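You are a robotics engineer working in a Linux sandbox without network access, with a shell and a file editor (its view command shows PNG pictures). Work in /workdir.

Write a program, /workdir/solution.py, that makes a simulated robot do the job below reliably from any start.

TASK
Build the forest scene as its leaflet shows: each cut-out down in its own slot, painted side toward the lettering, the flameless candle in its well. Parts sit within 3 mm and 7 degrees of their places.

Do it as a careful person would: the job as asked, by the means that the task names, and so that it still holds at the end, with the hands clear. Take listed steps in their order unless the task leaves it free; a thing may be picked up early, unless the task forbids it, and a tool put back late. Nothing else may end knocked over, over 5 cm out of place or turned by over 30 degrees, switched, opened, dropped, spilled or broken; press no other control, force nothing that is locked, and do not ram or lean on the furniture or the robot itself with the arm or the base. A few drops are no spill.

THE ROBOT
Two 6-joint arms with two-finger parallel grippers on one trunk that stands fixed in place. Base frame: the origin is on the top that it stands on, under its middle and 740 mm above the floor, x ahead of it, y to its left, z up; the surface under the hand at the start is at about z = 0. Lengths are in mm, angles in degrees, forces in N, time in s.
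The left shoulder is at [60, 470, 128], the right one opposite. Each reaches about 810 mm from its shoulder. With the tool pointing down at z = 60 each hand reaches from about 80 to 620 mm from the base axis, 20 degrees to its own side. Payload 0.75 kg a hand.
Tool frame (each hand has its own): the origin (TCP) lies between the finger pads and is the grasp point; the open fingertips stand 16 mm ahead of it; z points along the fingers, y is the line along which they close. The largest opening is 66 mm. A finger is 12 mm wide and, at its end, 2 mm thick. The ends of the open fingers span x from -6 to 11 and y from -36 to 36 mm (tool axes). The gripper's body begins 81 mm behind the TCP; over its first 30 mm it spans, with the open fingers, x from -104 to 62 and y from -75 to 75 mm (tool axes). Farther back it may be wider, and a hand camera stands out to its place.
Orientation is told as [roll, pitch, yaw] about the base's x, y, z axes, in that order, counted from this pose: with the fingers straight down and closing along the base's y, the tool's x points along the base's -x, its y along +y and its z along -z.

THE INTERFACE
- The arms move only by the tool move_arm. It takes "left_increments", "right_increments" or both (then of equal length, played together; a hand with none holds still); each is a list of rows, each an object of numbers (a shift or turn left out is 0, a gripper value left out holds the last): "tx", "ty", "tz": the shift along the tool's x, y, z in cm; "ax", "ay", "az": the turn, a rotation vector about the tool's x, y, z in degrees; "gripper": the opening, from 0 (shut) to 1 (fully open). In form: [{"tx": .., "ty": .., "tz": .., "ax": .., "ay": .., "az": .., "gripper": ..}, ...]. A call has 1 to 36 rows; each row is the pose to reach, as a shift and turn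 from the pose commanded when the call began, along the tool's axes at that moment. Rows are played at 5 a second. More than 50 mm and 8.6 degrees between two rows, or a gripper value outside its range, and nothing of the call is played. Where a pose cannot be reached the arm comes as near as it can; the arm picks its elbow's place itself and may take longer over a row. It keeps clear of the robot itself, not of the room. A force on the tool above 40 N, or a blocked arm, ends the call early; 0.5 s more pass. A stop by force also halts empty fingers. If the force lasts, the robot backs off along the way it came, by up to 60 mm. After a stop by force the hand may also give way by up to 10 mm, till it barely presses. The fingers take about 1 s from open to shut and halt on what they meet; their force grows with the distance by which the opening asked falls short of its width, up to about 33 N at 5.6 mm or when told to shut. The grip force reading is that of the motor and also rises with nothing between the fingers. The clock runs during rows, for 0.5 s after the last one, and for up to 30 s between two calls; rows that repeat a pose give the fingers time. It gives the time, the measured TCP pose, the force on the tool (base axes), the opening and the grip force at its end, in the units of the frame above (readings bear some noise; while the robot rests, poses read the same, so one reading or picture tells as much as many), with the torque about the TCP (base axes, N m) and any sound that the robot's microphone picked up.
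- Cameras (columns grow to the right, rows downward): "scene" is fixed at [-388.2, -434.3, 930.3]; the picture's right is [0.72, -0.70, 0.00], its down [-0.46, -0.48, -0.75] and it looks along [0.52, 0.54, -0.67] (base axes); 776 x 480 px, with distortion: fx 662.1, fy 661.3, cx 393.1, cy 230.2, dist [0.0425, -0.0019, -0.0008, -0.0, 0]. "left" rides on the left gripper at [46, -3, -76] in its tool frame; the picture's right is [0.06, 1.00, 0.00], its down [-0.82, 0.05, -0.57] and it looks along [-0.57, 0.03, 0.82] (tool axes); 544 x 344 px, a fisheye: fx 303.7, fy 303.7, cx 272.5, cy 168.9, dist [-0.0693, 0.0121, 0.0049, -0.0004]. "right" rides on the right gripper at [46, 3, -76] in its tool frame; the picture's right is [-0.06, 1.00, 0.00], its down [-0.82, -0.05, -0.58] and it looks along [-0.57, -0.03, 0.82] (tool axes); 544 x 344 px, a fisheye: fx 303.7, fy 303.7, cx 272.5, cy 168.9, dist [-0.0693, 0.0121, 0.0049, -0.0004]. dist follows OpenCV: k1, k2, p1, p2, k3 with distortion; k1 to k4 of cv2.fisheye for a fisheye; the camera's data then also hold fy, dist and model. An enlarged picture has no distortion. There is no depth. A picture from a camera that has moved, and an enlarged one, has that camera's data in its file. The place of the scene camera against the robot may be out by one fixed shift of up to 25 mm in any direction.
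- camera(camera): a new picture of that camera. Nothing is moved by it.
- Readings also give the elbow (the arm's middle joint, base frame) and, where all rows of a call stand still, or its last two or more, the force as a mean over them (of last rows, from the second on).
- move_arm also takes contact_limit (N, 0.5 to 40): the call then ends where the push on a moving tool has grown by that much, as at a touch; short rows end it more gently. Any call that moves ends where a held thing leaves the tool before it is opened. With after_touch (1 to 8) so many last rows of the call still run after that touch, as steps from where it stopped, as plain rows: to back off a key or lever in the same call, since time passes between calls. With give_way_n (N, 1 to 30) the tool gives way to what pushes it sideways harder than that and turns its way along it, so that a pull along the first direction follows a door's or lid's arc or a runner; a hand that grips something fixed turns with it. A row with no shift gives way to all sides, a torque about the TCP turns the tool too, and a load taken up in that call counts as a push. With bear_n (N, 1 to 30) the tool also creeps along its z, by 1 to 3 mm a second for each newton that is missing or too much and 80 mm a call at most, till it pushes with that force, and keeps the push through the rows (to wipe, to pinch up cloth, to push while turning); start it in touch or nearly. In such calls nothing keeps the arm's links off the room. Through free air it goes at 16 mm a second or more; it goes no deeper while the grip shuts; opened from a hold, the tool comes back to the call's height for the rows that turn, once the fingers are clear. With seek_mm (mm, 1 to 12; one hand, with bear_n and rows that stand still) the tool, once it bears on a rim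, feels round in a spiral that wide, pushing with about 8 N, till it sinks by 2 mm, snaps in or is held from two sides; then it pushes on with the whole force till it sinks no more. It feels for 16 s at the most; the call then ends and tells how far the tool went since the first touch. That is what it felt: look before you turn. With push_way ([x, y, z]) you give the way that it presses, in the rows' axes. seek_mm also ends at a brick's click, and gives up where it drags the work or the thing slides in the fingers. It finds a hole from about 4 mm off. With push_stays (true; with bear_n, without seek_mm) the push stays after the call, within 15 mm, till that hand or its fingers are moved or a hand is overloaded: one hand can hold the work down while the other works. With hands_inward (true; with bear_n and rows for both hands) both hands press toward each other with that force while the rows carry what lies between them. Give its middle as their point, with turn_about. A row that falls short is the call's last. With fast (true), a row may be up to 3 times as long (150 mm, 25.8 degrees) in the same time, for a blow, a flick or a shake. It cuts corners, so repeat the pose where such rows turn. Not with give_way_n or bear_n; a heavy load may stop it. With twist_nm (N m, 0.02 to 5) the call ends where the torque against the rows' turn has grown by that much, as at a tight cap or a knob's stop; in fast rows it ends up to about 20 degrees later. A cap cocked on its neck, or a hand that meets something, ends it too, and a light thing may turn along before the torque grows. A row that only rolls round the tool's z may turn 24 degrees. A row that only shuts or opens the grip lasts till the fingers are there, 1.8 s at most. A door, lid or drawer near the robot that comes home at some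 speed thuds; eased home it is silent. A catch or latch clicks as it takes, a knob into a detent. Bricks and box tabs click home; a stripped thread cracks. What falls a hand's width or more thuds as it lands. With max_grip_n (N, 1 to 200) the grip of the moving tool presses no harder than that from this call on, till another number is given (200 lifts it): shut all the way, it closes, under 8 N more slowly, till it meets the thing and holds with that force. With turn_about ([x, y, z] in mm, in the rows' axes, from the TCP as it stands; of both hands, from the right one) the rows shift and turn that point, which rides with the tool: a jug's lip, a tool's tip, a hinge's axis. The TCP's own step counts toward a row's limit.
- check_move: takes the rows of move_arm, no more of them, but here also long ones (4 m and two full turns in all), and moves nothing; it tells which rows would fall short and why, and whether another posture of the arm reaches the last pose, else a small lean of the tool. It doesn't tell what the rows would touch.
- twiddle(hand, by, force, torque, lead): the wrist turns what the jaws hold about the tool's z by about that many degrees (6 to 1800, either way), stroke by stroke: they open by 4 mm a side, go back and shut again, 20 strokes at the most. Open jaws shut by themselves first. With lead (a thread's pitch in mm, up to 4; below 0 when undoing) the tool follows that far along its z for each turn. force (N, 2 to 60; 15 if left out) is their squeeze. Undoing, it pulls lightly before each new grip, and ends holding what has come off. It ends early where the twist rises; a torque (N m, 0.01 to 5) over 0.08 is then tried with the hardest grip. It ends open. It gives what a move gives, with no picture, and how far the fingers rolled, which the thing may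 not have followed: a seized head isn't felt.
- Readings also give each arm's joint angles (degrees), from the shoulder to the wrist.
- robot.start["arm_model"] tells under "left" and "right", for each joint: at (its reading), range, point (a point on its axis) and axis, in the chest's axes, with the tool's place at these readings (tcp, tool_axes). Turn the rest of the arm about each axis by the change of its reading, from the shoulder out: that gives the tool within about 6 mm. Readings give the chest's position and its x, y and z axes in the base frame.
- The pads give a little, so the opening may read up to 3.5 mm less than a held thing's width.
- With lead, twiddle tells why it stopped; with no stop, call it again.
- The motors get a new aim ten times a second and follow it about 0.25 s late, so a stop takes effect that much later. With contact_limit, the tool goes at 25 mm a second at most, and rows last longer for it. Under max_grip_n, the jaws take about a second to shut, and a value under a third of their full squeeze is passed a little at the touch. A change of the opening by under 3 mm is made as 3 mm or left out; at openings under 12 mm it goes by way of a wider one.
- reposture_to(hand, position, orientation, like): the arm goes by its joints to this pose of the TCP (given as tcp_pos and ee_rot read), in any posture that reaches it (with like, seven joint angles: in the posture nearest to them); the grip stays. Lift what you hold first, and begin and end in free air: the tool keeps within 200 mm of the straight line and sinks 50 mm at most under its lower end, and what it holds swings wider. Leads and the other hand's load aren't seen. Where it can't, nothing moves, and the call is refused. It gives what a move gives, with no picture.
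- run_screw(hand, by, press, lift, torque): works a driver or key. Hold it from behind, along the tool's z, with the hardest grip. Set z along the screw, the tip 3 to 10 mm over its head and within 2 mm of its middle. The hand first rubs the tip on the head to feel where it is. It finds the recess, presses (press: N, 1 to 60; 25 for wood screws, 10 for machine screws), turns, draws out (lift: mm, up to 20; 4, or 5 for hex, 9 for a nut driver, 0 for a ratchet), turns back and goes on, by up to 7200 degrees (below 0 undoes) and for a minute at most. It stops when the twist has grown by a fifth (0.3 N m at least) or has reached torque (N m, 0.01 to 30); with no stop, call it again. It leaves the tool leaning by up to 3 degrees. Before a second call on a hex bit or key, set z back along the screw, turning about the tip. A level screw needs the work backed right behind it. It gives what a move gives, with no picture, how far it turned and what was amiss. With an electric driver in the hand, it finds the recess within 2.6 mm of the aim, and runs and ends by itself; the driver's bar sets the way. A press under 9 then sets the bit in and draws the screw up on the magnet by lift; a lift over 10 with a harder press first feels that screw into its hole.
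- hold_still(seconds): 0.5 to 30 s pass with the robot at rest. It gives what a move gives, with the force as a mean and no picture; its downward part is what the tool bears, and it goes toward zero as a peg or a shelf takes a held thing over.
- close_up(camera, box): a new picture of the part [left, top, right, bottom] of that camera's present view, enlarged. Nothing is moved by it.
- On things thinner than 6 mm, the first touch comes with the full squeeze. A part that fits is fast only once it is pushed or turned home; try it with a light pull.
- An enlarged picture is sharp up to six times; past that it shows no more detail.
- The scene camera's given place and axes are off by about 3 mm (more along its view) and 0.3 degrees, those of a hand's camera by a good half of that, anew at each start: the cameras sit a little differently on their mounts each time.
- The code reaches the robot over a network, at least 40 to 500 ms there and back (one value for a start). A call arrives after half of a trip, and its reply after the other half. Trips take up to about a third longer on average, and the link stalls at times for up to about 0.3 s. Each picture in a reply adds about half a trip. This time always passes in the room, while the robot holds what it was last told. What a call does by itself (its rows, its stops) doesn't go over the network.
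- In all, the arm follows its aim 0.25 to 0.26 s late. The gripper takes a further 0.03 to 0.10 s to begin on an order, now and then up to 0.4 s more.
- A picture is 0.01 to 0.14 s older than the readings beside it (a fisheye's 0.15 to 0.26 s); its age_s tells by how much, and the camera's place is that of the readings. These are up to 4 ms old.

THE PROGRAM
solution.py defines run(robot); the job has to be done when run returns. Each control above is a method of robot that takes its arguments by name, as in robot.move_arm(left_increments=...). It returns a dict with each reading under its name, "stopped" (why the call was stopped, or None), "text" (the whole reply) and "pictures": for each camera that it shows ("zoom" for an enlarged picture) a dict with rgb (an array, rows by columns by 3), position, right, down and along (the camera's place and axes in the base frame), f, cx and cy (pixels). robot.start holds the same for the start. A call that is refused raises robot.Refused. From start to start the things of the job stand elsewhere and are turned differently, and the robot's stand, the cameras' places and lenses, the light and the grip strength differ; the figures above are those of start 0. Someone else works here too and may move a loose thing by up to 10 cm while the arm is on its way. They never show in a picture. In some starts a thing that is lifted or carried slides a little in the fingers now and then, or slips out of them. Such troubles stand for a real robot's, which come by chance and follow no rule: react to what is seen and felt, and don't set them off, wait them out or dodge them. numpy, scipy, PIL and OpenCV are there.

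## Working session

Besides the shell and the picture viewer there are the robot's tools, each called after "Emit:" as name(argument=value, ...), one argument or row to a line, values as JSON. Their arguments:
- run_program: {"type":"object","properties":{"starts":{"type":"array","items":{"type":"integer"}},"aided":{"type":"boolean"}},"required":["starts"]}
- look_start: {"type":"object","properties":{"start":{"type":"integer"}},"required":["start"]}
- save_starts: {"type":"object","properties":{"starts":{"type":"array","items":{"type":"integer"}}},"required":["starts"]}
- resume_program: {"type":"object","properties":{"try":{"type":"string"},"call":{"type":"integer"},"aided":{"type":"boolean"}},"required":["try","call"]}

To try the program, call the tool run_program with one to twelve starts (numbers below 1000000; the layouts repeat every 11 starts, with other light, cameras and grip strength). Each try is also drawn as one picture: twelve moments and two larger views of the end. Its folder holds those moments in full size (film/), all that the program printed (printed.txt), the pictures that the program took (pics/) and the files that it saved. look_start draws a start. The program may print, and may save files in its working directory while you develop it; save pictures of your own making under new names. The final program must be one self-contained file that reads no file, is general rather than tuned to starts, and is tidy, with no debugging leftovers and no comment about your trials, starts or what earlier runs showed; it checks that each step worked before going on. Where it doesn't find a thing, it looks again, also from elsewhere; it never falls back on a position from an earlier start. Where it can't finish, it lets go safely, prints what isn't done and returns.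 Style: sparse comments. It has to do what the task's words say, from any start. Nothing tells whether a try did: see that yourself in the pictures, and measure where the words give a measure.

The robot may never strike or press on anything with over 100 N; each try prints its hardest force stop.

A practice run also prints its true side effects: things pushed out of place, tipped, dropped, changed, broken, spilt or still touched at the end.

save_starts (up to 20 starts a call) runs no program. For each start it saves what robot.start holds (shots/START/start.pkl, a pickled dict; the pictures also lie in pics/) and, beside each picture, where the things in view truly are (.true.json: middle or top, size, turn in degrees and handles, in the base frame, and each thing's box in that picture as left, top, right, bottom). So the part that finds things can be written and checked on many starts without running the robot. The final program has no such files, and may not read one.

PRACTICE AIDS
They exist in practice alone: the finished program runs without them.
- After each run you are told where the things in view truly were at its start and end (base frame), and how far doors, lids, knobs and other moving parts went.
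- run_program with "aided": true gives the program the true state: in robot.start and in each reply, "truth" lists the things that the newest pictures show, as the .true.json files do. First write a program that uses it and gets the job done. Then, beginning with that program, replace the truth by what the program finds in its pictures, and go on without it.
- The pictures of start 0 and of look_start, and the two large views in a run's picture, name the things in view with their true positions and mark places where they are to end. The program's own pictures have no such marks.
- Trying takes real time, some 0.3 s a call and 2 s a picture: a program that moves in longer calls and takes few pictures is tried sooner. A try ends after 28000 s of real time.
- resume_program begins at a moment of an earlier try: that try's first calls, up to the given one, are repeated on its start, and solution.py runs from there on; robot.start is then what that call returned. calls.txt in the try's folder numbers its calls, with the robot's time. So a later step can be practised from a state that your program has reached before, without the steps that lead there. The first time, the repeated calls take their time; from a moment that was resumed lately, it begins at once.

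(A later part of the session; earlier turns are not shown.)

```bash
cd /workdir && cat src/a_geometry.py src/c_arm.py src/d_room.py
```

```text
"""Builds the forest scene: six cut-outs into their slots and the candle into its well.

Units are mm and degrees. Poses are 4x4 matrices in the robot's base frame.
"""
import cv2
import numpy as np
from scipy.optimize import least_squares
from scipy.spatial.transform import Rotation

inv, norm = np.linalg.inv, np.linalg.norm


class Trouble(Exception):
    """A step did not work."""


# ---------------------------------------------------------------- poses

def pose(R, p=(0, 0, 0)):
    T = np.eye(4)
    T[:3, :3], T[:3, 3] = R, p
    return T


def shift(x, y, z):
    return pose(np.eye(3), (x, y, z))


def turn(axis, degrees):
    c, s = np.cos(np.radians(degrees)), np.sin(np.radians(degrees))
    i, j = {"x": (1, 2), "y": (2, 0), "z": (0, 1)}[axis]
    T = np.eye(4)
    T[i, i], T[i, j], T[j, i], T[j, j] = c, -s, s, c
    return T


def twist(v):
    return pose(Rotation.from_rotvec(v[3:], degrees=True).as_matrix(), v[:3])


def untwist(T):
    return np.r_[T[:3, 3], Rotation.from_matrix(T[:3, :3]).as_rotvec(degrees=True)]


def apply(T, P):
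    return np.asarray(P, float) @ T[:3, :3].T + T[:3, 3]


def unit(v):
    return v / (norm(v, axis=-1, keepdims=True) + 1e-12)


def yaw_of(T):
    return np.degrees(np.arctan2(T[1, 0], T[0, 0]))


def tilt_of(T):
    return np.degrees(np.arccos(np.clip(T[2, 2], -1, 1)))


def level(T, z):
    return shift(T[0, 3], T[1, 3], z) @ turn("z", yaw_of(T))


def between(A, B, t):
    return A @ twist(untwist(inv(A) @ B) * t)


# ---------------------------------------------------------------- shapes

class Prism:
    """A polygon drawn out from low to high along one axis."""

    def __init__(self, outline, axis, low, high):
        self.outline = np.array(outline, float)
        self.axis, self.low, self.high = axis, low, high
        self.plane = [k for k in range(3) if k != axis]
        self.box = np.array([self.lift(self.outline.min(0), low), self.lift(self.outline.max(0), high)])
        self.origin = self.outline.min(0) - 20
        w, h = ((self.outline.max(0) + 20 - self.origin) * 4).astype(int)
        mask = np.zeros((h + 1, w + 1), np.uint8)
        cv2.fillPoly(mask, [np.round((self.outline - self.origin) * 4).astype(np.int32)], 1)
        self.field = (cv2.distanceTransform(1 - mask, cv2.DIST_L2, 5) - cv2.distanceTransform(mask, cv2.DIST_L2, 5)) / 4

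    def lift(self, flat, height):
        return np.insert(np.asarray(flat, float), self.axis, height, axis=-1)

    def flat_distance(self, flat):
        u = (flat - self.origin) * 4
        c = np.clip(u, 0, np.array(self.field.shape[::-1]) - 1)
        k = np.round(c).astype(int)
        return self.field[k[..., 1], k[..., 0]] + norm(u - c, axis=-1) / 4

    def distance(self, P):
        a = self.flat_distance(P[..., self.plane])
        b = np.maximum(self.low - P[..., self.axis], P[..., self.axis] - self.high)
        return np.hypot(np.maximum(a, 0), np.maximum(b, 0)) + np.minimum(np.maximum(a, b), 0)

    def hides(self, eye, P, margin):
        ray = eye - P + 1e-9
        a, b = (self.box[0] - margin - P) / ray, (self.box[1] + margin - P) / ray
        near, far = np.minimum(a, b).max(1).clip(0, 1), np.maximum(a, b).min(1).clip(0, 1)
        hit = far > near
        t = near[hit, None] + (far - near)[hit, None] * np.linspace(0.01, 0.99, 32)
        hit[hit] = (self.distance(P[hit, None] + ray[hit, None] * t[..., None]) < margin).any(1)
        return hit

    def points(self, step):
        """Points all over its surface."""
        rim = np.vstack([spaced(a, b, step) for a, b in sides(self.outline)] + [self.outline])
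        lo, hi = self.outline.min(0), self.outline.max(0)
        grid = np.mgrid[lo[0]:hi[0]:2 * step, lo[1]:hi[1]:2 * step].reshape(2, -1).T
        grid = grid[self.flat_distance(grid) < 0]
        heights = np.linspace(self.low, self.high, int((self.high - self.low) / (2 * step)) + 2)
        return np.vstack([self.lift(rim, h) for h in heights] + [self.lift(grid, h) for h in (self.low, self.high)])


def sides(outline):
    outline = np.asarray(outline, float)
    return list(zip(outline, np.roll(outline, -1, 0)))


def spaced(a, b, step):
    n = max(1, round(norm(b - a) / step))
    return a + (b - a) * ((np.arange(n) + 0.5) / n)[:, None]


def rectangle(x, y, half_x, half_y):
    return [(x - half_x, y - half_y), (x + half_x, y - half_y), (x + half_x, y + half_y), (x - half_x, y + half_y)]


def circle(x, y, radius, corners=24, phase=0.0):
    a = (np.arange(corners) + phase) * 2 * np.pi / corners
    return np.c_[x + radius * np.cos(a), y + radius * np.sin(a)]


class Edges:
    """Points on a thing's edges, with the normals of the faces that meet there and the side that is darker."""

    def __init__(self, rows=()):
        self.rows = list(rows)

    def add(self, a, b, faces, step=2.0, weight=1.0, dark=(0, 0, 0)):
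        a, b = np.asarray(a, float), np.asarray(b, float)
        points = spaced(a, b, step)
        for p in points:
            self.rows.append(np.r_[p, unit(b - a), faces[0], faces[1], dark, weight * norm(b - a) / len(points)])
        return self

    def table(self, T=np.eye(4)):
        table = np.array(self.rows)
        table[:, 3:15] = (table[:, 3:15].reshape(-1, 4, 3) @ T[:3, :3].T).reshape(-1, 12)
        table[:, :3] = apply(T, table[:, :3])
        return table


class Model:
    """A rigid thing: its edges, and the solids (prism, pose) that it is made of."""

    def __init__(self, edges, solids):
        self.edges, self.solids = edges, solids

    def points(self, step):
        return np.vstack([apply(T, prism.points(step)) for prism, T in self.solids])

    def at(self, T):
        return [(prism, T @ S) for prism, S in self.solids]

    def plus(self, other, T):
        return Model(np.vstack([self.edges, Edges(other.edges).table(T)]), self.solids + other.at(T))


def outward(a, b):
    return unit(np.array([b[1] - a[1], a[0] - b[0]]))


def plate(outline):
    """A cut-out: x to the right as seen from the painted side, y into it, z up from the foot of its tab."""
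    prism, edges = Prism(outline, 1, -THICK / 2, THICK / 2), Edges()
    rim = sides(outline)
    for (a, b), (_, c) in zip(rim, rim[1:] + rim[:1]):
        n, m = prism.lift(outward(a, b), 0), prism.lift(outward(b, c), 0)
        for y, weight in ((-THICK / 2 - 0.15, 0.4), (THICK / 2, 1)):  # the paint blurs the front edge
            edges.add(prism.lift(a, y), prism.lift(b, y), (n, (0, np.sign(y), 0)), weight=weight)
        if n @ m < 0.95:
            edges.add(prism.lift(b, -2.2), prism.lift(b, 2.2), (n, m), step=1.1, weight=2)
    return Model(edges.table(), [(prism, np.eye(4))])


def board(half_x, half_y, height, holes, hole_weight=1.0):
    """A block with chamfered holes; its frame lies in the middle of its top."""
    outline, up, edges = rectangle(0, 0, half_x, half_y), np.array([0, 0, 1.0]), Edges()
    for a, b in sides(outline):
        edges.add(np.r_[a, 0], np.r_[b, 0], (up, up), step=2.5)
    for hole in holes:
        for a, b in sides(hole):
            n = np.r_[outward(a, b), 0]
            slope = unit(up - n)
            edges.add(np.r_[a, -CHAMFER], np.r_[b, -CHAMFER], (slope, slope), weight=hole_weight, dark=-n)
            edges.add(np.r_[a, 0] + CHAMFER * n, np.r_[b, 0] + CHAMFER * n, (up, up), 4, 0.3 * hole_weight)
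    return Model(edges.table(), [(Prism(outline, 2, -height, -CHAMFER - 0.3), np.eye(4))])


# ---------------------------------------------------------------- the kit

THICK, TAB_DEPTH, CHAMFER = 6.0, 12.0, 1.0
BASE_TOP, RACK_TOP, RACK_FLOOR = 30.0, 16.0, 6.0
CANDLE_RADIUS, CANDLE_TOP = 19.0, 26.0
FIR_HALF = [(15, 0), (15, 18), (4, 18), (4, 24), (25, 22), (10, 41), (20, 39), (8, 57.5), (15, 56), (5.5, 74),
            (10.5, 73), (4, 91), (6, 89.5)]
OUTLINES = {
    "mountain": [(-60, 0), (60, 0), (60, 14), (72, 14), (72, 86), (58, 110), (48, 102), (26, 142), (6, 114), (-4, 120),
                 (-16, 108), (-38, 130), (-56, 102), (-72, 90), (-72, 14), (-60, 14)],
    "forest": [(-45, 0), (45, 0), (45, 14), (54, 14), (54, 44), (46.3, 44), (43.2, 50), (47, 48), (39, 74), (31, 48),
               (34.8, 50), (31.9, 44), (29.4, 44), (23.2, 60.9), (27, 59), (19, 96), (11, 59), (14.8, 60.9), (8.6, 44),
               (7.6, 44), (3.1, 53.9), (7, 51.9), (-1, 82), (-9, 51.9), (-5.1, 53.9), (-9.7, 44), (-16.7, 64.6),
               (-13, 62.7), (-21, 104), (-29, 62.7), (-25.2, 64.6), (-31.6, 46), (-35.7, 56.5), (-32, 54.6), (-40, 88),
               (-48, 54.6), (-44.3, 56.5), (-49.5, 44), (-54, 44), (-54, 14), (-45, 14)],
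    "fir": FIR_HALF + [(0, 106)] + [(-x, z) for x, z in FIR_HALF[::-1]],
    "cabin": [(-30, 0), (30, 0), (30, 18), (27, 18), (27, 44.3), (33, 44), (20, 58), (20, 71), (12, 71), (12, 66.5),
              (0, 78), (-33, 44), (-27, 44.3), (-27, 18), (-30, 18)],
    "moose": [(-27, 0), (27, 0), (27, 18), (10, 18), (11, 36), (16, 43), (19, 38), (21, 44), (29, 41), (32, 45),
              (24, 54), (28, 58), (31, 67), (26, 63), (24, 69), (20, 63), (16, 69), (14, 63), (9, 66), (11, 58),
              (14.5, 55), (4, 57), (-6, 53), (-21, 53), (-26, 47), (-24, 28), (-25, 18), (-27, 18)],
    "bear": [(-23, 0), (23, 0), (23, 14), (24, 14), (24, 26), (26, 35), (22, 44), (10, 48), (-3, 46), (-9, 48),
             (-16, 44), (-18, 47.5), (-21, 47.5), (-22, 42), (-30, 35), (-28, 31), (-17, 30), (-15, 24), (-16, 18),
             (-23, 18)],
}
ORDER = ["mountain", "candle", "forest", "fir", "cabin", "moose", "bear"]
PLACES = {"mountain": (0, 54), "candle": (58, 18), "forest": (-32, 18), "fir": (-62, -18), "cabin": (52, -18),
          "moose": (-35, -54), "bear": (45, -54)}
RACKS = [{"mountain": (0, 85), "cabin": (-15, 0), "bear": (30, -85)},
         {"forest": (0, 85), "fir": (-30, 0), "moose": (20, -85)}]
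HALF_TAB = {name: max(x for x, z in outline if z == 0) for name, outline in OUTLINES.items()}


def slot(name, x, y, play=0.6):
    return rectangle(x, y, HALF_TAB[name] + play, THICK / 2 + 0.35)


def candle():
    """Its frame lies in the middle of its foot."""
    outline, edges = circle(0, 0, CANDLE_RADIUS - 0.1), Edges()
    for a, b in sides(outline):
        n = np.r_[outward(a, b), 0]
        edges.add(np.r_[a, CANDLE_TOP - 0.4], np.r_[b, CANDLE_TOP - 0.4], ((0, 0, 1), n), dark=n)
        edges.add(np.r_[a, 0], np.r_[b, 0], ((0, 0, -1), n), weight=0.4)
    flame = Prism(circle(0, 0, 4.5, 8), 2, CANDLE_TOP, CANDLE_TOP + 20)
    return Model(edges.table(), [(Prism(outline, 2, 0, CANDLE_TOP), np.eye(4)), (flame, np.eye(4))])


PARTS = {"candle": candle(), **{name: plate(outline) for name, outline in OUTLINES.items()}}
BASE = board(95, 70, BASE_TOP, [slot(name, *PLACES[name]) for name in OUTLINES]
             + [circle(*PLACES["candle"], 20.1, 16, 0.5)])
RACK_BOARDS = [board(72, 105, RACK_TOP, [slot(name, *xy, 2) for name, xy in rack.items()], 0.5) for rack in RACKS]


class Board:
    """The base or a rack: where it stands, its seats, and the parts on it with their poses."""

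    def __init__(self, name, model, top, places, depth, full=False):
        self.name, self.model, self.top, self.depth, self.T = name, model, top, depth, None
        self.seats = {part: shift(*xy, -depth) for part, xy in places.items()}
        self.holds = dict(self.seats) if full else {}

    def filled(self):
        model = self.model
        for part, T in self.holds.items():
            model = model.plus(PARTS[part], T)
        return model

    def standing(self, T, without=None):
        return [solid for part, S in self.holds.items() if part != without for solid in PARTS[part].at(T @ S)]


# ---------------------------------------------------------------- the arms

LINKS = [shift(0, 0, 0), shift(60, 0, 300), shift(0, 0, 300), shift(0, 0, 0), shift(0, 0, 0), shift(0, 0, 200)]
LIMITS = np.array([[-170, -100, 14, -120, 12, -168], [170, 64, 168, 120, 121, 168]])
DOWN = np.diag([-1.0, 1, -1, 1])


class Chain:
    """An arm's kinematics; sign is -1 for the left arm and 1 for the right."""

    def __init__(self, sign):
        self.signs = np.array([sign, 1, 1, sign, 1, sign])
        self.shoulder = np.array([60.0, -470 * sign, 128])

    def frames(self, q):
        T, out = shift(*self.shoulder), []
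        for axis, angle, link in zip("zyyzyz", q * self.signs, LINKS):
            T = T @ turn(axis, angle)
            out.append(T)
            T = T @ link
        return out + [T]

    def tool(self, q):
        return self.frames(q)[-1]

    def jacobian(self, q):
        """The tool's twist in its own axes for a degree of each joint."""
        *joints, tool = self.frames(q)
        joints = inv(tool) @ np.array(joints)
        axes = joints[range(6), :3, [2, 1, 1, 2, 1, 2]] * self.signs[:, None]
        return np.c_[np.radians(np.cross(joints[:, :3, 3], axes)), axes].T

    def joints(self, T):
        """The elbow-up posture for a pose of the tool; far poses give a stretched arm."""
        x, y, z = apply(T, (0, 0, -200)) - self.shoulder
        upper, bend, far = np.hypot(60, 300), np.arctan2(60, 300), norm((x, y, z))
        elbow = np.arccos(np.clip((far ** 2 - upper ** 2 - 300 ** 2) / (600 * upper), -1, 1))
        lift = np.arctan2(np.hypot(x, y), z) - np.arctan2(300 * np.sin(elbow), upper + 300 * np.cos(elbow))
        q = np.degrees([np.arctan2(y, x), lift - bend, elbow + bend])
        W = inv(turn("z", q[0]) @ turn("y", q[1] + q[2])) @ T
        wrist = np.degrees([np.arctan2(W[1, 2], W[0, 2]), np.arccos(np.clip(W[2, 2], -1, 1)),
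                            np.arctan2(W[2, 1], -W[2, 0])])
        return np.r_[q, wrist] * self.signs

    def reaches(self, T):
        q = self.joints(T)
        return bool(((q > LIMITS[0]) & (q < LIMITS[1])).all())


class Arm(Chain):
    """Plays postures as rows and allows for the joints' sag, friction and zero errors."""

    def __init__(self, robot, side):
        super().__init__(-1 if side == "left" else 1)
        self.robot, self.side = robot, side
        self.mount = pose(Rotation.from_euler("xyz", (-35.12, -0.03, 86.54), degrees=True).as_matrix(),
                          (46.65, -3.43, -76.9))
        self.offset, self.trim, self.way = np.zeros(6), np.zeros((2, 6)), np.ones(6)
        self.take(robot.start)
        self.aim, self.goal = self.read, self.read

    def take(self, reply):
        angles = Rotation.from_euler("xyz", reply[self.side + "_ee_rot"], degrees=True)
        self.read = self.joints(pose(angles.as_matrix(), reply[self.side + "_tcp_pos"]) @ DOWN)
        self.width = reply[self.side + "_width"]

    @property
    def q(self):
        return self.read + self.offset

    @property
    def T(self):
        return self.tool(self.q)

    def lag(self, q, way):
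        """How far the joints come to rest from their aims after moving that way."""
        arm = norm(self.tool(q)[:2, 3] - self.shoulder[:2])
        sag = np.array([0, 0.0028 * arm - 0.05, 0.3, 0, 0.1, 0])
        friction = np.array([0.13, 0.55 + 0.0011 * arm, 0.4, 0.13, 0.25, 0.1])
        return sag - way * friction + np.where(way > 0, *self.trim)

    def reposture(self, T):
        """Goes by the joints, and thereby makes the commanded pose known."""
        aim = self.joints(T) - self.offset
        T = self.tool(aim)
        angles = Rotation.from_matrix((T @ DOWN)[:3, :3]).as_euler("xyz", degrees=True)
        self.take(self.robot.reposture_to(hand=self.side, position=T[:3, 3].tolist(), orientation=angles.tolist(),
                                          like=np.insert(aim, 2, 0).tolist()))
        self.aim, self.goal = aim, self.q

    def play(self, aims, opening=None):
        """False where the robot stopped on the way."""
        poses, last = [], self.aim
        for aim in aims:
            step = untwist(inv(self.tool(last)) @ self.tool(aim))
            n = int(max(norm(step[:3]) / 40, norm(step[3:]) / 7.5)) + 1
            poses += [last + (aim - last) * k / n for k in range(1, n + 1)]
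            last = aim
        while poses:
            back, rows = inv(self.tool(self.aim)), []
            while poses and len(rows) < 36:
                v = untwist(back @ self.tool(poses[0]))
                if norm(v[3:]) > 165:
                    break
                self.aim = poses.pop(0)
                rows.append(dict(zip(("tx", "ty", "tz", "ax", "ay", "az"), np.r_[v[:3] / 10, v[3:]].tolist())))
                if opening is not None:
                    rows[-1]["gripper"] = opening / 66
            reply = self.robot.move_arm(**{self.side + "_increments": rows})
            self.take(reply)
            if reply["stopped"] or "out of reach" in reply["text"]:
                self.aim, self.goal = self.read, self.q
                return False
        return True

    def follow(self, path, opening=None, rest=2, free=True):
        """Follows postures. Moves in free air teach it the lag."""
        aims = []
        for q in path:
            self.way = np.where(np.abs(q - self.goal) > 0.02, np.sign(q - self.goal), self.way)
            aims.append(q - self.offset - self.lag(q, self.way))
            self.goal = q
        went = self.play(aims + aims[-1:] * rest, opening)
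        if went and free:
            self.trim[(self.way < 0).astype(int), range(6)] += 0.35 * np.clip(self.q - self.goal, -0.6, 0.6)
        return went

    def line(self, T, step=12.0):
        start = self.tool(self.goal)
        v = untwist(inv(start) @ T)
        n = int(max(norm(v[:3]), 4 * norm(v[3:])) / step) + 1
        return [self.joints(between(start, T, t)) for t in np.arange(1, n + 1) / n]

    def go(self, T, opening=None, step=12.0, rest=2, free=True):
        return self.follow(self.line(T, step), opening, rest, free)

    def nudge(self, error, frame, weights):
        """Takes up a small error of a frame that rides on the tool, with as little joint motion as will do."""
        J, C = self.jacobian(self.q).T, inv(frame)
        J = np.c_[(J[:, :3] + np.cross(np.radians(J[:, 3:]), frame[:3, 3])) @ C[:3, :3].T, J[:, 3:] @ C[:3, :3].T].T
        A = J * np.asarray(weights)[:, None]
        change = np.linalg.solve(A.T @ A + np.diag([1, 4, 3, 1, 1, 0.2]), A.T @ (error * weights))
        return np.where(np.abs(change) > 0.03, change, 0)

    def settle(self, T, frame=np.eye(4), within=(0.7, 0.7, 1.5, 1, 1, 1), tries=4):
        """Corrects until the readings put that frame of the tool within these errors of T."""
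        for _ in range(tries):
            error = untwist(inv(self.T @ frame) @ T)
            if (np.abs(error) < within).all():
                return
            self.goal = self.q
            self.follow([self.q + self.nudge(error, frame, 1 / np.array(within))], rest=1)

    def grip(self, opening):
        self.play([self.aim] * 4, opening)

    def look(self, box=None):
        """A picture from the hand's camera, or a part of it enlarged."""
        reply = self.robot.close_up(camera=self.side, box=[float(v) for v in box]) if box else self.robot.camera(camera=self.side)
        view = View(reply["pictures"]["zoom" if box else self.side], self.T @ inv(self.tool(self.read)))
        view.tool = view.T @ inv(self.mount)
        for side in (-1, 1):
            P = finger(self.width - 1, side)
            view.cover(apply(view.tool, np.vstack([P[P[:, 2] > -46], [(20, side * 90, -50), (-60, side * 90, -50),
                                                                     (-60, side * (self.width / 2), -50)]])))
        return view


# ---------------------------------------------------------------- keeping clear

# a finger's cross-sections: z, from x, to x, thickness
FINGER = np.array([(16, -2, 9.5, 2.5), (0, -7, 12, 10), (-20, -15, 17, 21), (-44, -26, 27, 27.5), (-74, -26, 29, 27.5)])
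PAD = np.array([3.5, 0, 8])
BODY = np.vstack([Prism(rectangle((x0 + x1) / 2, 0, (x1 - x0) / 2, y), 2, z0, z1).points(9)
                  for x0, x1, y, z0, z1 in [(-37, 34, 77, -100, -74), (40, 64, 12, -105, -74),
                                            (-113, -38, 22, -139, -97), (-35, 35, 35, -235, -135)]])
# the table, the arms' feet, the camera pole and the row of leaflets
FIXTURES = [(Prism(circle(0, 0, 105, 12), 2, -20, 25), shift(60, y, 0)) for y in (-470, 470)]
FIXTURES += [(Prism(circle(0, 0, 70, 12), 2, 0, 170), shift(60, y, 0)) for y in (-470, 470)]
FIXTURES += [(Prism(circle(0, 0, 45, 12), 2, 0, 95), np.eye(4)),
             (Prism(circle(0, 0, 26, 12), 2, 0, 700), shift(0, 0, 70) @ turn("y", -18)),
             (Prism([(430, -20), (550, 275), (620, 275), (620, -20)], 1, -900, 900), np.eye(4))]


def finger(opening, side):
    points = []
    for z in (16, 12, 8, 4, 0, -5, -10, -15, -20, -26, -32, -38, -44, -54, -64):
        x0, x1, thick = (np.interp(-z, -FINGER[:, 0], FINGER[:, k]) for k in (1, 2, 3))
        points += [(x, side * (opening / 2 + y), z) for x in np.linspace(x0, x1, int((x1 - x0) / 6) + 2)
                   for y in (0, thick / 2, thick)]
    return np.array(points)


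def gripper(opening):
    return np.vstack([finger(opening, -1), finger(opening, 1), BODY])


def clearances(poses, points, solids, most=40.0):
    """For each pose, how far its points stay from the table and the solids."""
    poses = np.asarray(poses)
    P = points @ poses[:, :3, :3].transpose(0, 2, 1) + poses[:, None, :3, 3]
    gap = np.minimum(P[..., 2], most)
    low, high = P.min(1), P.max(1)
    for prism, T in solids:
        corners = apply(T, np.stack(np.meshgrid(*prism.box.T), -1).reshape(-1, 3))
        a, b = corners.min(0) - most, corners.max(0) + most
        for k in np.flatnonzero(((high > a) & (low < b)).all(1)):
            near = ((P[k] > a) & (P[k] < b)).all(1)
            gap[k, near] = np.minimum(gap[k, near], prism.distance(apply(inv(T), P[k, near])))
    return gap.min(1)


def raised(arm, q, height):
    """The posture with the tool at that height at least, drawn in toward the shoulder where it has to be."""
    T = arm.tool(q)
    T[2, 3] = max(T[2, 3], height)
    inward = unit(np.r_[arm.shoulder[:2] - T[:2, 3], 0])
    for pull in range(0, 200, 4):
        if arm.joints(shift(*pull * inward) @ T)[2] > LIMITS[0, 2] + 10:
            break
    return np.clip(arm.joints(shift(*pull * inward) @ T), *LIMITS)


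def swing(arm, a, b, step=30.0):
    """Postures from a to b, with a soft start and stop."""
    v = [untwist(inv(arm.tool(a + (b - a) * t)) @ arm.tool(a + (b - a) * (t + 0.25))) for t in np.arange(4) / 4]
    n = int(1.3 * 4 * max(max(norm(u[:3]), 5 * norm(u[3:])) for u in v) / step) + 1
    t = np.arange(1, n + 1) / n
    return list(a + (b - a) * (t - 0.05 * np.sin(2 * np.pi * t))[:, None]) if np.abs(b - a).max() > 0.2 else []


def climb(arm, q, height):
    """Postures from q straight up to that height."""
    z = arm.tool(q)[2, 3]
    return [q] + [raised(arm, q, h) for h in np.linspace(z, height, int((height - z) / 18) + 2)[1:] if height > z + 1]


def route(arm, a, b, points, solids):
    """Postures that take the tool's points from a to b: up, over and down, as low as leaves room."""
    low = min(arm.tool(a)[2, 3], arm.tool(b)[2, 3])
    best, best_gap = None, 6
    for height in low + np.arange(0, 281, 35):
        rising, sinking = climb(arm, a, max(height, arm.tool(a)[2, 3])), climb(arm, b, max(height, arm.tool(b)[2, 3]))
        mean = (rising[-1] + sinking[-1]) / 2
        inner = np.r_[arm.joints(shift(260, 250, height) @ pose(arm.tool(mean)[:3, :3]))[:3], mean[3:]]
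        for stops in ([rising[-1], sinking[-1]], [rising[-1], inner, sinking[-1]]):
            across = rising[-1:] + [q for p, r in zip(stops, stops[1:]) for q in swing(arm, p, r)]
            gap = clearances([arm.tool(q) for q in across], points, solids).min()
            if gap > best_gap:
                best, best_gap = rising[1:-1] + across + sinking[::-1], gap
            if gap >= 24:
                return best
    if best is None:
        raise Trouble("there is no free way for the hand")
    return best
```

```bash
cd /workdir && cat src/b_vision.py src/z_debug.py
```

```text
# ---------------------------------------------------------------- pictures

class View:
    """A picture and its camera. Pixels in the mask show the robot's own fingers."""

    def __init__(self, picture, correction=np.eye(4)):
        self.data, self.rgb = picture, np.asarray(picture["rgb"])
        axes = Rotation.from_matrix(np.c_[picture["right"], picture["down"], picture["along"]]).as_matrix()
        self.T = correction @ pose(axes, picture["position"])
        self.size = np.array(self.rgb.shape[1::-1])
        self.mask = np.zeros(self.rgb.shape[:2], np.uint8)
        self.blurs = {}

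    @property
    def eye(self):
        return self.T[:3, 3]

    def project(self, P):
        c = self.data
        x, y, z = np.moveaxis((np.asarray(P, float) - self.eye) @ self.T[:3, :3], -1, 0)
        if c.get("model") == "fisheye":
            r = np.hypot(x, y) + 1e-9
            t, k = np.arctan2(r, z), c["dist"]
            s = t * (1 + k[0] * t ** 2 + k[1] * t ** 4 + k[2] * t ** 6 + k[3] * t ** 8) / r
            u, v = x * s, y * s
        else:
            z = np.maximum(z, 1.0)
            u, v = x / z, y / z
            if "dist" in c:
                k, r2 = c["dist"], np.minimum(u * u + v * v, 1.5)
                s = 1 + k[0] * r2 + k[1] * r2 ** 2 + k[4] * r2 ** 3
                u, v = (u * s + 2 * k[2] * u * v + k[3] * (r2 + 2 * u * u),
                        v * s + 2 * k[3] * u * v + k[2] * (r2 + 2 * v * v))
        return np.stack([c["cx"] - 0.5 + c["f"] * u, c["cy"] - 0.5 + c.get("fy", c["f"]) * v], -1)

    def shows(self, u, border=3):
        k = np.clip(np.round(u), 0, self.size - 1).astype(int)
        return ((u >= border) & (u < self.size - border)).all(-1) & (self.mask[k[..., 1], k[..., 0]] == 0)

    def sample(self, u, blur=0.7):
        if blur not in self.blurs:
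            self.blurs[blur] = cv2.GaussianBlur(self.rgb.astype(np.float32), (0, 0), blur)
        return cv2.remap(self.blurs[blur], np.ascontiguousarray(u, np.float32), None, cv2.INTER_LINEAR,
                         borderMode=cv2.BORDER_REPLICATE)

    def cover(self, P):
        cv2.fillConvexPoly(self.mask, cv2.convexHull(self.project(P).clip(-4000, 4000).astype(np.int32)), 1)

    def flatten(self, T, half_x, half_y, step):
        """The plane z = 0 of T as seen from above, and where it is in view."""
        x, y = np.meshgrid(np.arange(-half_x, half_x + step / 2, step), np.arange(-half_y, half_y + step / 2, step))
        u = self.project(apply(T, np.stack([x, y, 0 * x], -1)))
        pixels = step * self.data["f"] / norm(T[:3, 3] - self.eye)
        return self.sample(u, 0.7 if pixels < 3 else 1.5), self.shows(u)


def hidden(solids, eye, P, margin):
    out = np.zeros(len(P), bool)
    for prism, T in solids:
        back = inv(T)
        out |= prism.hides(apply(back, eye), apply(back, P), margin)
    return out


def seen_edges(view, model, T, blockers, margin=0.8):
    """The model's edge points in view: their rows, pixels, normals in the picture, and pixels per mm."""
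    e = model.edges
    P = apply(T, e[:, :3])
    u = view.project(P)
    ray = unit(apply(inv(T), view.eye) - e[:, :3])
    ok = view.shows(u) & (np.maximum((ray * e[:, 6:9]).sum(1), (ray * e[:, 9:12]).sum(1)) > 0.02)
    ok &= np.abs((ray * e[:, 3:6]).sum(1)) < 0.97
    ok[ok] = ~hidden(model.at(T), view.eye, P[ok], -0.35)
    ok[ok] = ~hidden(blockers, view.eye, P[ok], margin)
    e, P, u = e[ok], P[ok], u[ok]
    slope = np.stack([view.project(P + 0.1 * T[:3, k]) - u for k in range(3)], -1) * 10
    along = unit(np.einsum("nij,nj->ni", slope, e[:, 3:6]))
    normal = np.c_[-along[:, 1], along[:, 0]]
    return e, u, normal, np.einsum("ni,nij->nj", normal, slope)


def find_edges(view, model, T, blockers, spread):
    """Looks across each edge point for the nearest steps in colour: how far off they are and how clear."""
    e, u, normal, push = seen_edges(view, model, T, blockers)
    if not len(e):
        return None
    scale = norm(push, axis=1)
    sigma = np.hypot(spread, 0.45 / scale)
    step = np.maximum(0.5, sigma * scale / 5)
    offsets = np.arange(-17, 18) * step[:, None]
    line = u[:, None] + normal[:, None] * offsets[..., None]
    blur = 0.7 if np.median(step) < 1.2 else 1.5 if np.median(step) < 2.5 else 3.0
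    aside = (np.c_[normal[:, 1], -normal[:, 0]] * np.clip(0.4 * scale, 1, 3)[:, None])[:, None]
    colour = sum(view.sample(line + k * aside, blur) for k in (-1, 0, 1)) / 3
    change = (colour[:, 2:] - colour[:, :-2]) * (max(blur, 1.1) / step)[:, None, None]
    size = norm(change, axis=2)
    a, b, c = size[:, :-2], size[:, 1:-1], size[:, 2:]
    place = offsets[:, 2:-2] + step[:, None] * np.clip(0.5 * (a - c) / (a - 2 * b + c - 1e-6), -1, 1)
    contrast = b / (5 + 0.075 * colour[:, 2:-2].mean(2))
    clear = contrast ** 3 / (1 + contrast ** 3) * (1 + 0.25 * np.log1p(contrast)) * ((b >= a) & (b > c))
    clear *= view.shows(line[:, 2:-2], 2)
    darker = np.sign((push * e[:, 12:15]).sum(1))
    clear[darker[:, None] * change[:, 1:-1].sum(2) > 0] = 0
    best = np.argsort(-clear * np.exp(-0.2 * (place / (sigma * scale)[:, None]) ** 2), 1)[:, :4]
    place, clear = np.take_along_axis(place, best, 1) / scale[:, None], np.take_along_axis(clear, best, 1)
    push = push / scale[:, None]
    return np.c_[push, np.radians(np.cross(e[:, :3], push))], place, clear, sigma, e[:, 15]


class Fit:
    """A model's pose from its edges. share is the part of the visible edges that was found, length is theirs."""

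    def __init__(self, model, T, views, blockers=(), loose=(5, 3), spreads=(3, 1.5, 0.7, 0.3, 0.15), start=None):
        loose = np.asarray(loose, float)
        prior = loose if loose.ndim == 2 else np.diag(np.repeat(loose, 6 // len(loose)) ** -2.0)
        self.T, self.info, self.share, self.length = T if start is None else start, prior, 0.0, 0.0
        for spread in spreads:
            found = [f for f in (find_edges(view, model, self.T, blockers, spread) for view in views) if f]
            if not found:
                return
            J, place, clear, sigma, length = (np.concatenate(part) for part in zip(*found))
            off, v = untwist(inv(T) @ self.T), np.zeros(6)
            for _ in range(8):
                like = clear * np.exp(-0.5 * ((place - (J @ v)[:, None]) / sigma[:, None]) ** 2)
                total = like.sum(1)
                w = total / (total + 0.2) * length / 8 / sigma ** 2
                self.info = J.T @ (J * w[:, None]) + prior
                v = np.linalg.solve(self.info, J.T @ (w * (like * place).sum(1) / (total + 1e-9)) - prior @ off)
            self.T = self.T @ twist(v)
        near = np.abs(place - (J @ v)[:, None]) < 1.5 * sigma[:, None] + 0.15
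        self.length = length.sum()
        self.share = (np.minimum((clear * near).max(1) / 0.6, 1) * length).sum() / self.length
        self.cov = inv(self.info)

    def merit(self):
        """The share, marked down where little is in view."""
        return self.share * self.length / (self.length + 60)


def search(view, model, around, reach, yaws, step=2.0, count=1):
    """The best matches of a model's top edges in the plane of a pose, over shifts and turns."""
    e = model.edges[(np.abs(model.edges[:, 2]) <= CHAMFER + 0.1) & (np.abs(model.edges[:, 5]) < 0.1)]
    half = int(norm(e[:, :2], axis=1).max() / step) + 4
    span = [(int(r / step) + half) * step for r in np.broadcast_to(reach, 2)]
    image, ok = view.flatten(around, *span, step)
    image = np.log(image + 20)
    gx, gy = (cv2.Sobel(image, -1, *d, scale=1 / 8) for d in ((1, 0), (0, 1)))
    ok = cv2.erode(ok.astype(np.uint8), np.ones((3, 3)))
    gain = ok / ((gx * gx + gy * gy).sum(2) + 0.06 ** 2)
    size = np.sqrt(3 * gain)
    field = np.dstack([(gx * gx - gy * gy).sum(2) * gain, 2 * (gx * gy).sum(2) * gain,
                       gx.mean(2) * size, gy.mean(2) * size]).astype(np.float32)
    field = cv2.GaussianBlur(field, (0, 0), 0.8) - cv2.GaussianBlur(field, (0, 0), 4)
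    hits = []
    for yaw in yaws:
        t = Edges(e).table(turn("z", yaw))
        k = np.round(t[:, :2] / step).astype(int) + half
        pattern = np.zeros((2 * half + 1, 2 * half + 1, 4), np.float32)
        np.add.at(pattern, (k[:, 1], k[:, 0]),
                  np.c_[t[:, 4] ** 2 - t[:, 3] ** 2, -2 * t[:, 3] * t[:, 4], -t[:, 12:14]] * t[:, 15:])
        score = cv2.matchTemplate(field, pattern, cv2.TM_CCORR) / e[:, 15].sum()
        for _ in range(count):
            _, value, _, (i, j) = cv2.minMaxLoc(score)
            hits.append((value, (i + half) * step - span[0], (j + half) * step - span[1], yaw))
            cv2.circle(score, (i, j), int(20 / step), -1, -1)
    best = []
    for hit in sorted(hits, reverse=True):
        if len(best) < count and all(np.hypot(hit[1] - b[1], hit[2] - b[2]) > 15
                                     or abs((hit[3] - b[3] + 180) % 360 - 180) > 12 for b in best):
            best.append(hit)
    return [around @ shift(x, y, 0) @ turn("z", yaw) for _, x, y, yaw in best]


def spot_board(view, board, around, reach, blockers=()):
    model = board.filled()
    hits = search(view, board.model, level(around, board.top), reach, range(0, 360, 4), 2.5, 6)
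    fit = max((Fit(model, T, [view], blockers, (20, 3), (5, 3, 1.5, 0.8)) for T in hits), key=Fit.merit)
    return Fit(model, fit.T, [view], blockers, (20, 3), (1.5, 0.7, 0.4))


def has_flame(view, T):
    top = view.sample(view.project(apply(T, np.c_[circle(0, 0, 14), np.full(24, CANDLE_TOP)]))[None])[0]
    flame = view.sample(view.project(apply(T, [(0, 0, CANDLE_TOP + z) for z in (6, 9, 12)]))[None])[0]
    top, flame = np.median(top, 0) + 1, np.median(flame, 0) + 1
    return top.min() > 0.65 * top.max() and flame[2] / flame[0] < 0.75 * top[2] / top[0]


def spot_candle(view, around, reach):
    """The white disc with a flame on it that best fits the candle, or None."""
    around = shift(*around[:2, 3], 0)
    image, ok = view.flatten(shift(0, 0, CANDLE_TOP) @ around, *reach, 2.0)
    white = cv2.GaussianBlur(np.log(image.min(2) + 15), (0, 0), 1.5)
    inner, outer = (np.sort([np.roll(white, np.round(p).astype(int), (0, 1)) for p in circle(0, 0, radius / 2, 12)], 0)
                    for radius in (12, 27))
    score, fits = (inner[3] - outer[-4]) * ok, []
    for _ in range(30):
        i, j = cv2.minMaxLoc(score)[3]
        cv2.circle(score, (i, j), 12, -9, -1)
        fits.append(Fit(PARTS["candle"], around @ shift(2 * i - reach[0], 2 * j - reach[1], 0), [view], (),
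                        (10, 10, 3, 0.5, 0.5, 0.1), (3, 1.5, 0.7)))
    return max((fit for fit in fits if fit.merit() > 0.45 and has_flame(view, fit.T)), key=Fit.merit, default=None)


# ---- development only
import pickle, os, traceback, time
np.set_printoptions(precision=2, suppress=True, linewidth=220, formatter={'float': lambda v: f'{v:6.2f}'})
_out = open('debug.txt' if __name__ != 'replay' else '/tmp/debug.txt', 'w')
_print = print


def dbg(*a): _print(*a, file=_out, flush=True)


DBG = {'n': 0, 'fits': [], 'log': [], 'draw': True}


def _show(T): return f'{T[:3,3]} {Rotation.from_matrix(T[:3,:3]).as_euler("xyz",degrees=True)}'


def _truth(name):
    t = DBG.get('truth', {})
    if name in t and 'base' in t:
        b, x = t['base'], t[name]
        p = apply(inv(shift(*b['centre'][:2], 0) @ turn('z', b['yaw'])), x['centre']) - [*PLACES[name], 0]
        return f"T {p[0]:.0f} {p[1]:.0f} foot {x['foot_top_z'][0] - 30:.0f} tilt {x['tilt']} base {b['centre'][:2]} {b['yaw']}"
    return ''


def _note(self, *a):
    last = next(o for n, k, o in DBG['log'][::-1] if not isinstance(o, str) and 'left_ft_force' in o)
    dbg(f'[{len(DBG["log"])-1}]', *a, 'F', np.round(last['left_ft_force']).astype(int).tolist(), _truth(self.held) if 'seen' in a[0] or '18' in a[0] else '')


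Job.note = _note


def _side(self, name, T):
    v = View(self.robot.start['pictures']['scene'], self.scene_shift)
    P = T[:3, 3] + [0, 0, 55]
    u = v.project(P); r = 130 * v.data['f'] / norm(P - v.eye)
    self.robot.close_up(camera='scene', box=[float(x) for x in (u[0] - r * 1.2, u[1] - r * .75, u[0] + r * 1.2, u[1] + r * .75)])


Job.side_view = _side
_fit = Fit.__init__


def _fit2(self, model, T, views, blockers=(), *a, **k):
    _fit(self, model, T, views, blockers, *a, **k)
    DBG['fits'].append((len(DBG['log']) - 1, self, model, T, views, blockers))
    who = next((n for n, m in [('base', BASE), *PARTS.items()] if m is model), 'model')
    dbg(f'   fit[{len(DBG["log"])-1}] {who:8s} share {self.share:.2f} len {self.length:4.0f} moved {untwist(inv(T)@self.T)} at {_show(self.T)}')


Fit.__init__ = _fit2
_cal = Job.calibrate


def _cal2(self, s):
    _cal(self, s); self.note('offset', self.arm.offset, [_show(b.T) for b in (self.base, *self.racks) if b.T is not None])


Job.calibrate = _cal2
_choose = Job.choose


def _choose2(self, name, *a, **k):
    t = time.process_time(); c = _choose(self, name, *a, **k); self.note('====', name, 'grasp', _show(c[0] @ DOWN), 'cpu %.1f' % (time.process_time() - t)); return c


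Job.choose = _choose2


class _Rec:
    def __init__(s, robot):
        s.r = robot; s.start = robot.start; s.Refused = robot.Refused; DBG['log'].append(('start', {}, robot.start))

    def __getattr__(s, n):
        f = getattr(s.r, n)

        def g(**k):
            try:
                o = f(**k)
            except s.Refused as e:
                DBG['log'].append((n, k, str(e))); dbg('REFUSED', n, e); raise
            DBG['log'].append((n, k, o))
            for x in o.get('truth', []):
                if any(w in x['name'] for w in ('cut-out', 'candle', 'scene base')):
                    DBG.setdefault('truth', {})[x['name'].replace(' cut-out', '').split()[-1]] = x
            if o.get('stopped') or 'reach' in o['text'] or 'sound' in o['text'].lower():
                dbg(f'[{len(DBG["log"])-1}] !!', o['stopped'], [l for l in o['text'].split('\n') if not l.startswith(('left_', 'right_', 'chest', 'time_s', 'left joints'))])
            return o
        return g


_run = run


def run(robot):
    try:
        _run(_Rec(robot))
    finally:
        dbg('cpu', time.process_time())
        if __name__ != 'replay':
            slim = [(n, k, o if isinstance(o, str) else {**o, 'pictures': {c: {a: b for a, b in p.items() if a != 'rgb'} for c, p in o.get('pictures', {}).items()}}) for n, k, o in DBG['log']]
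            pickle.dump(slim, open('log.pkl', 'wb'))
```

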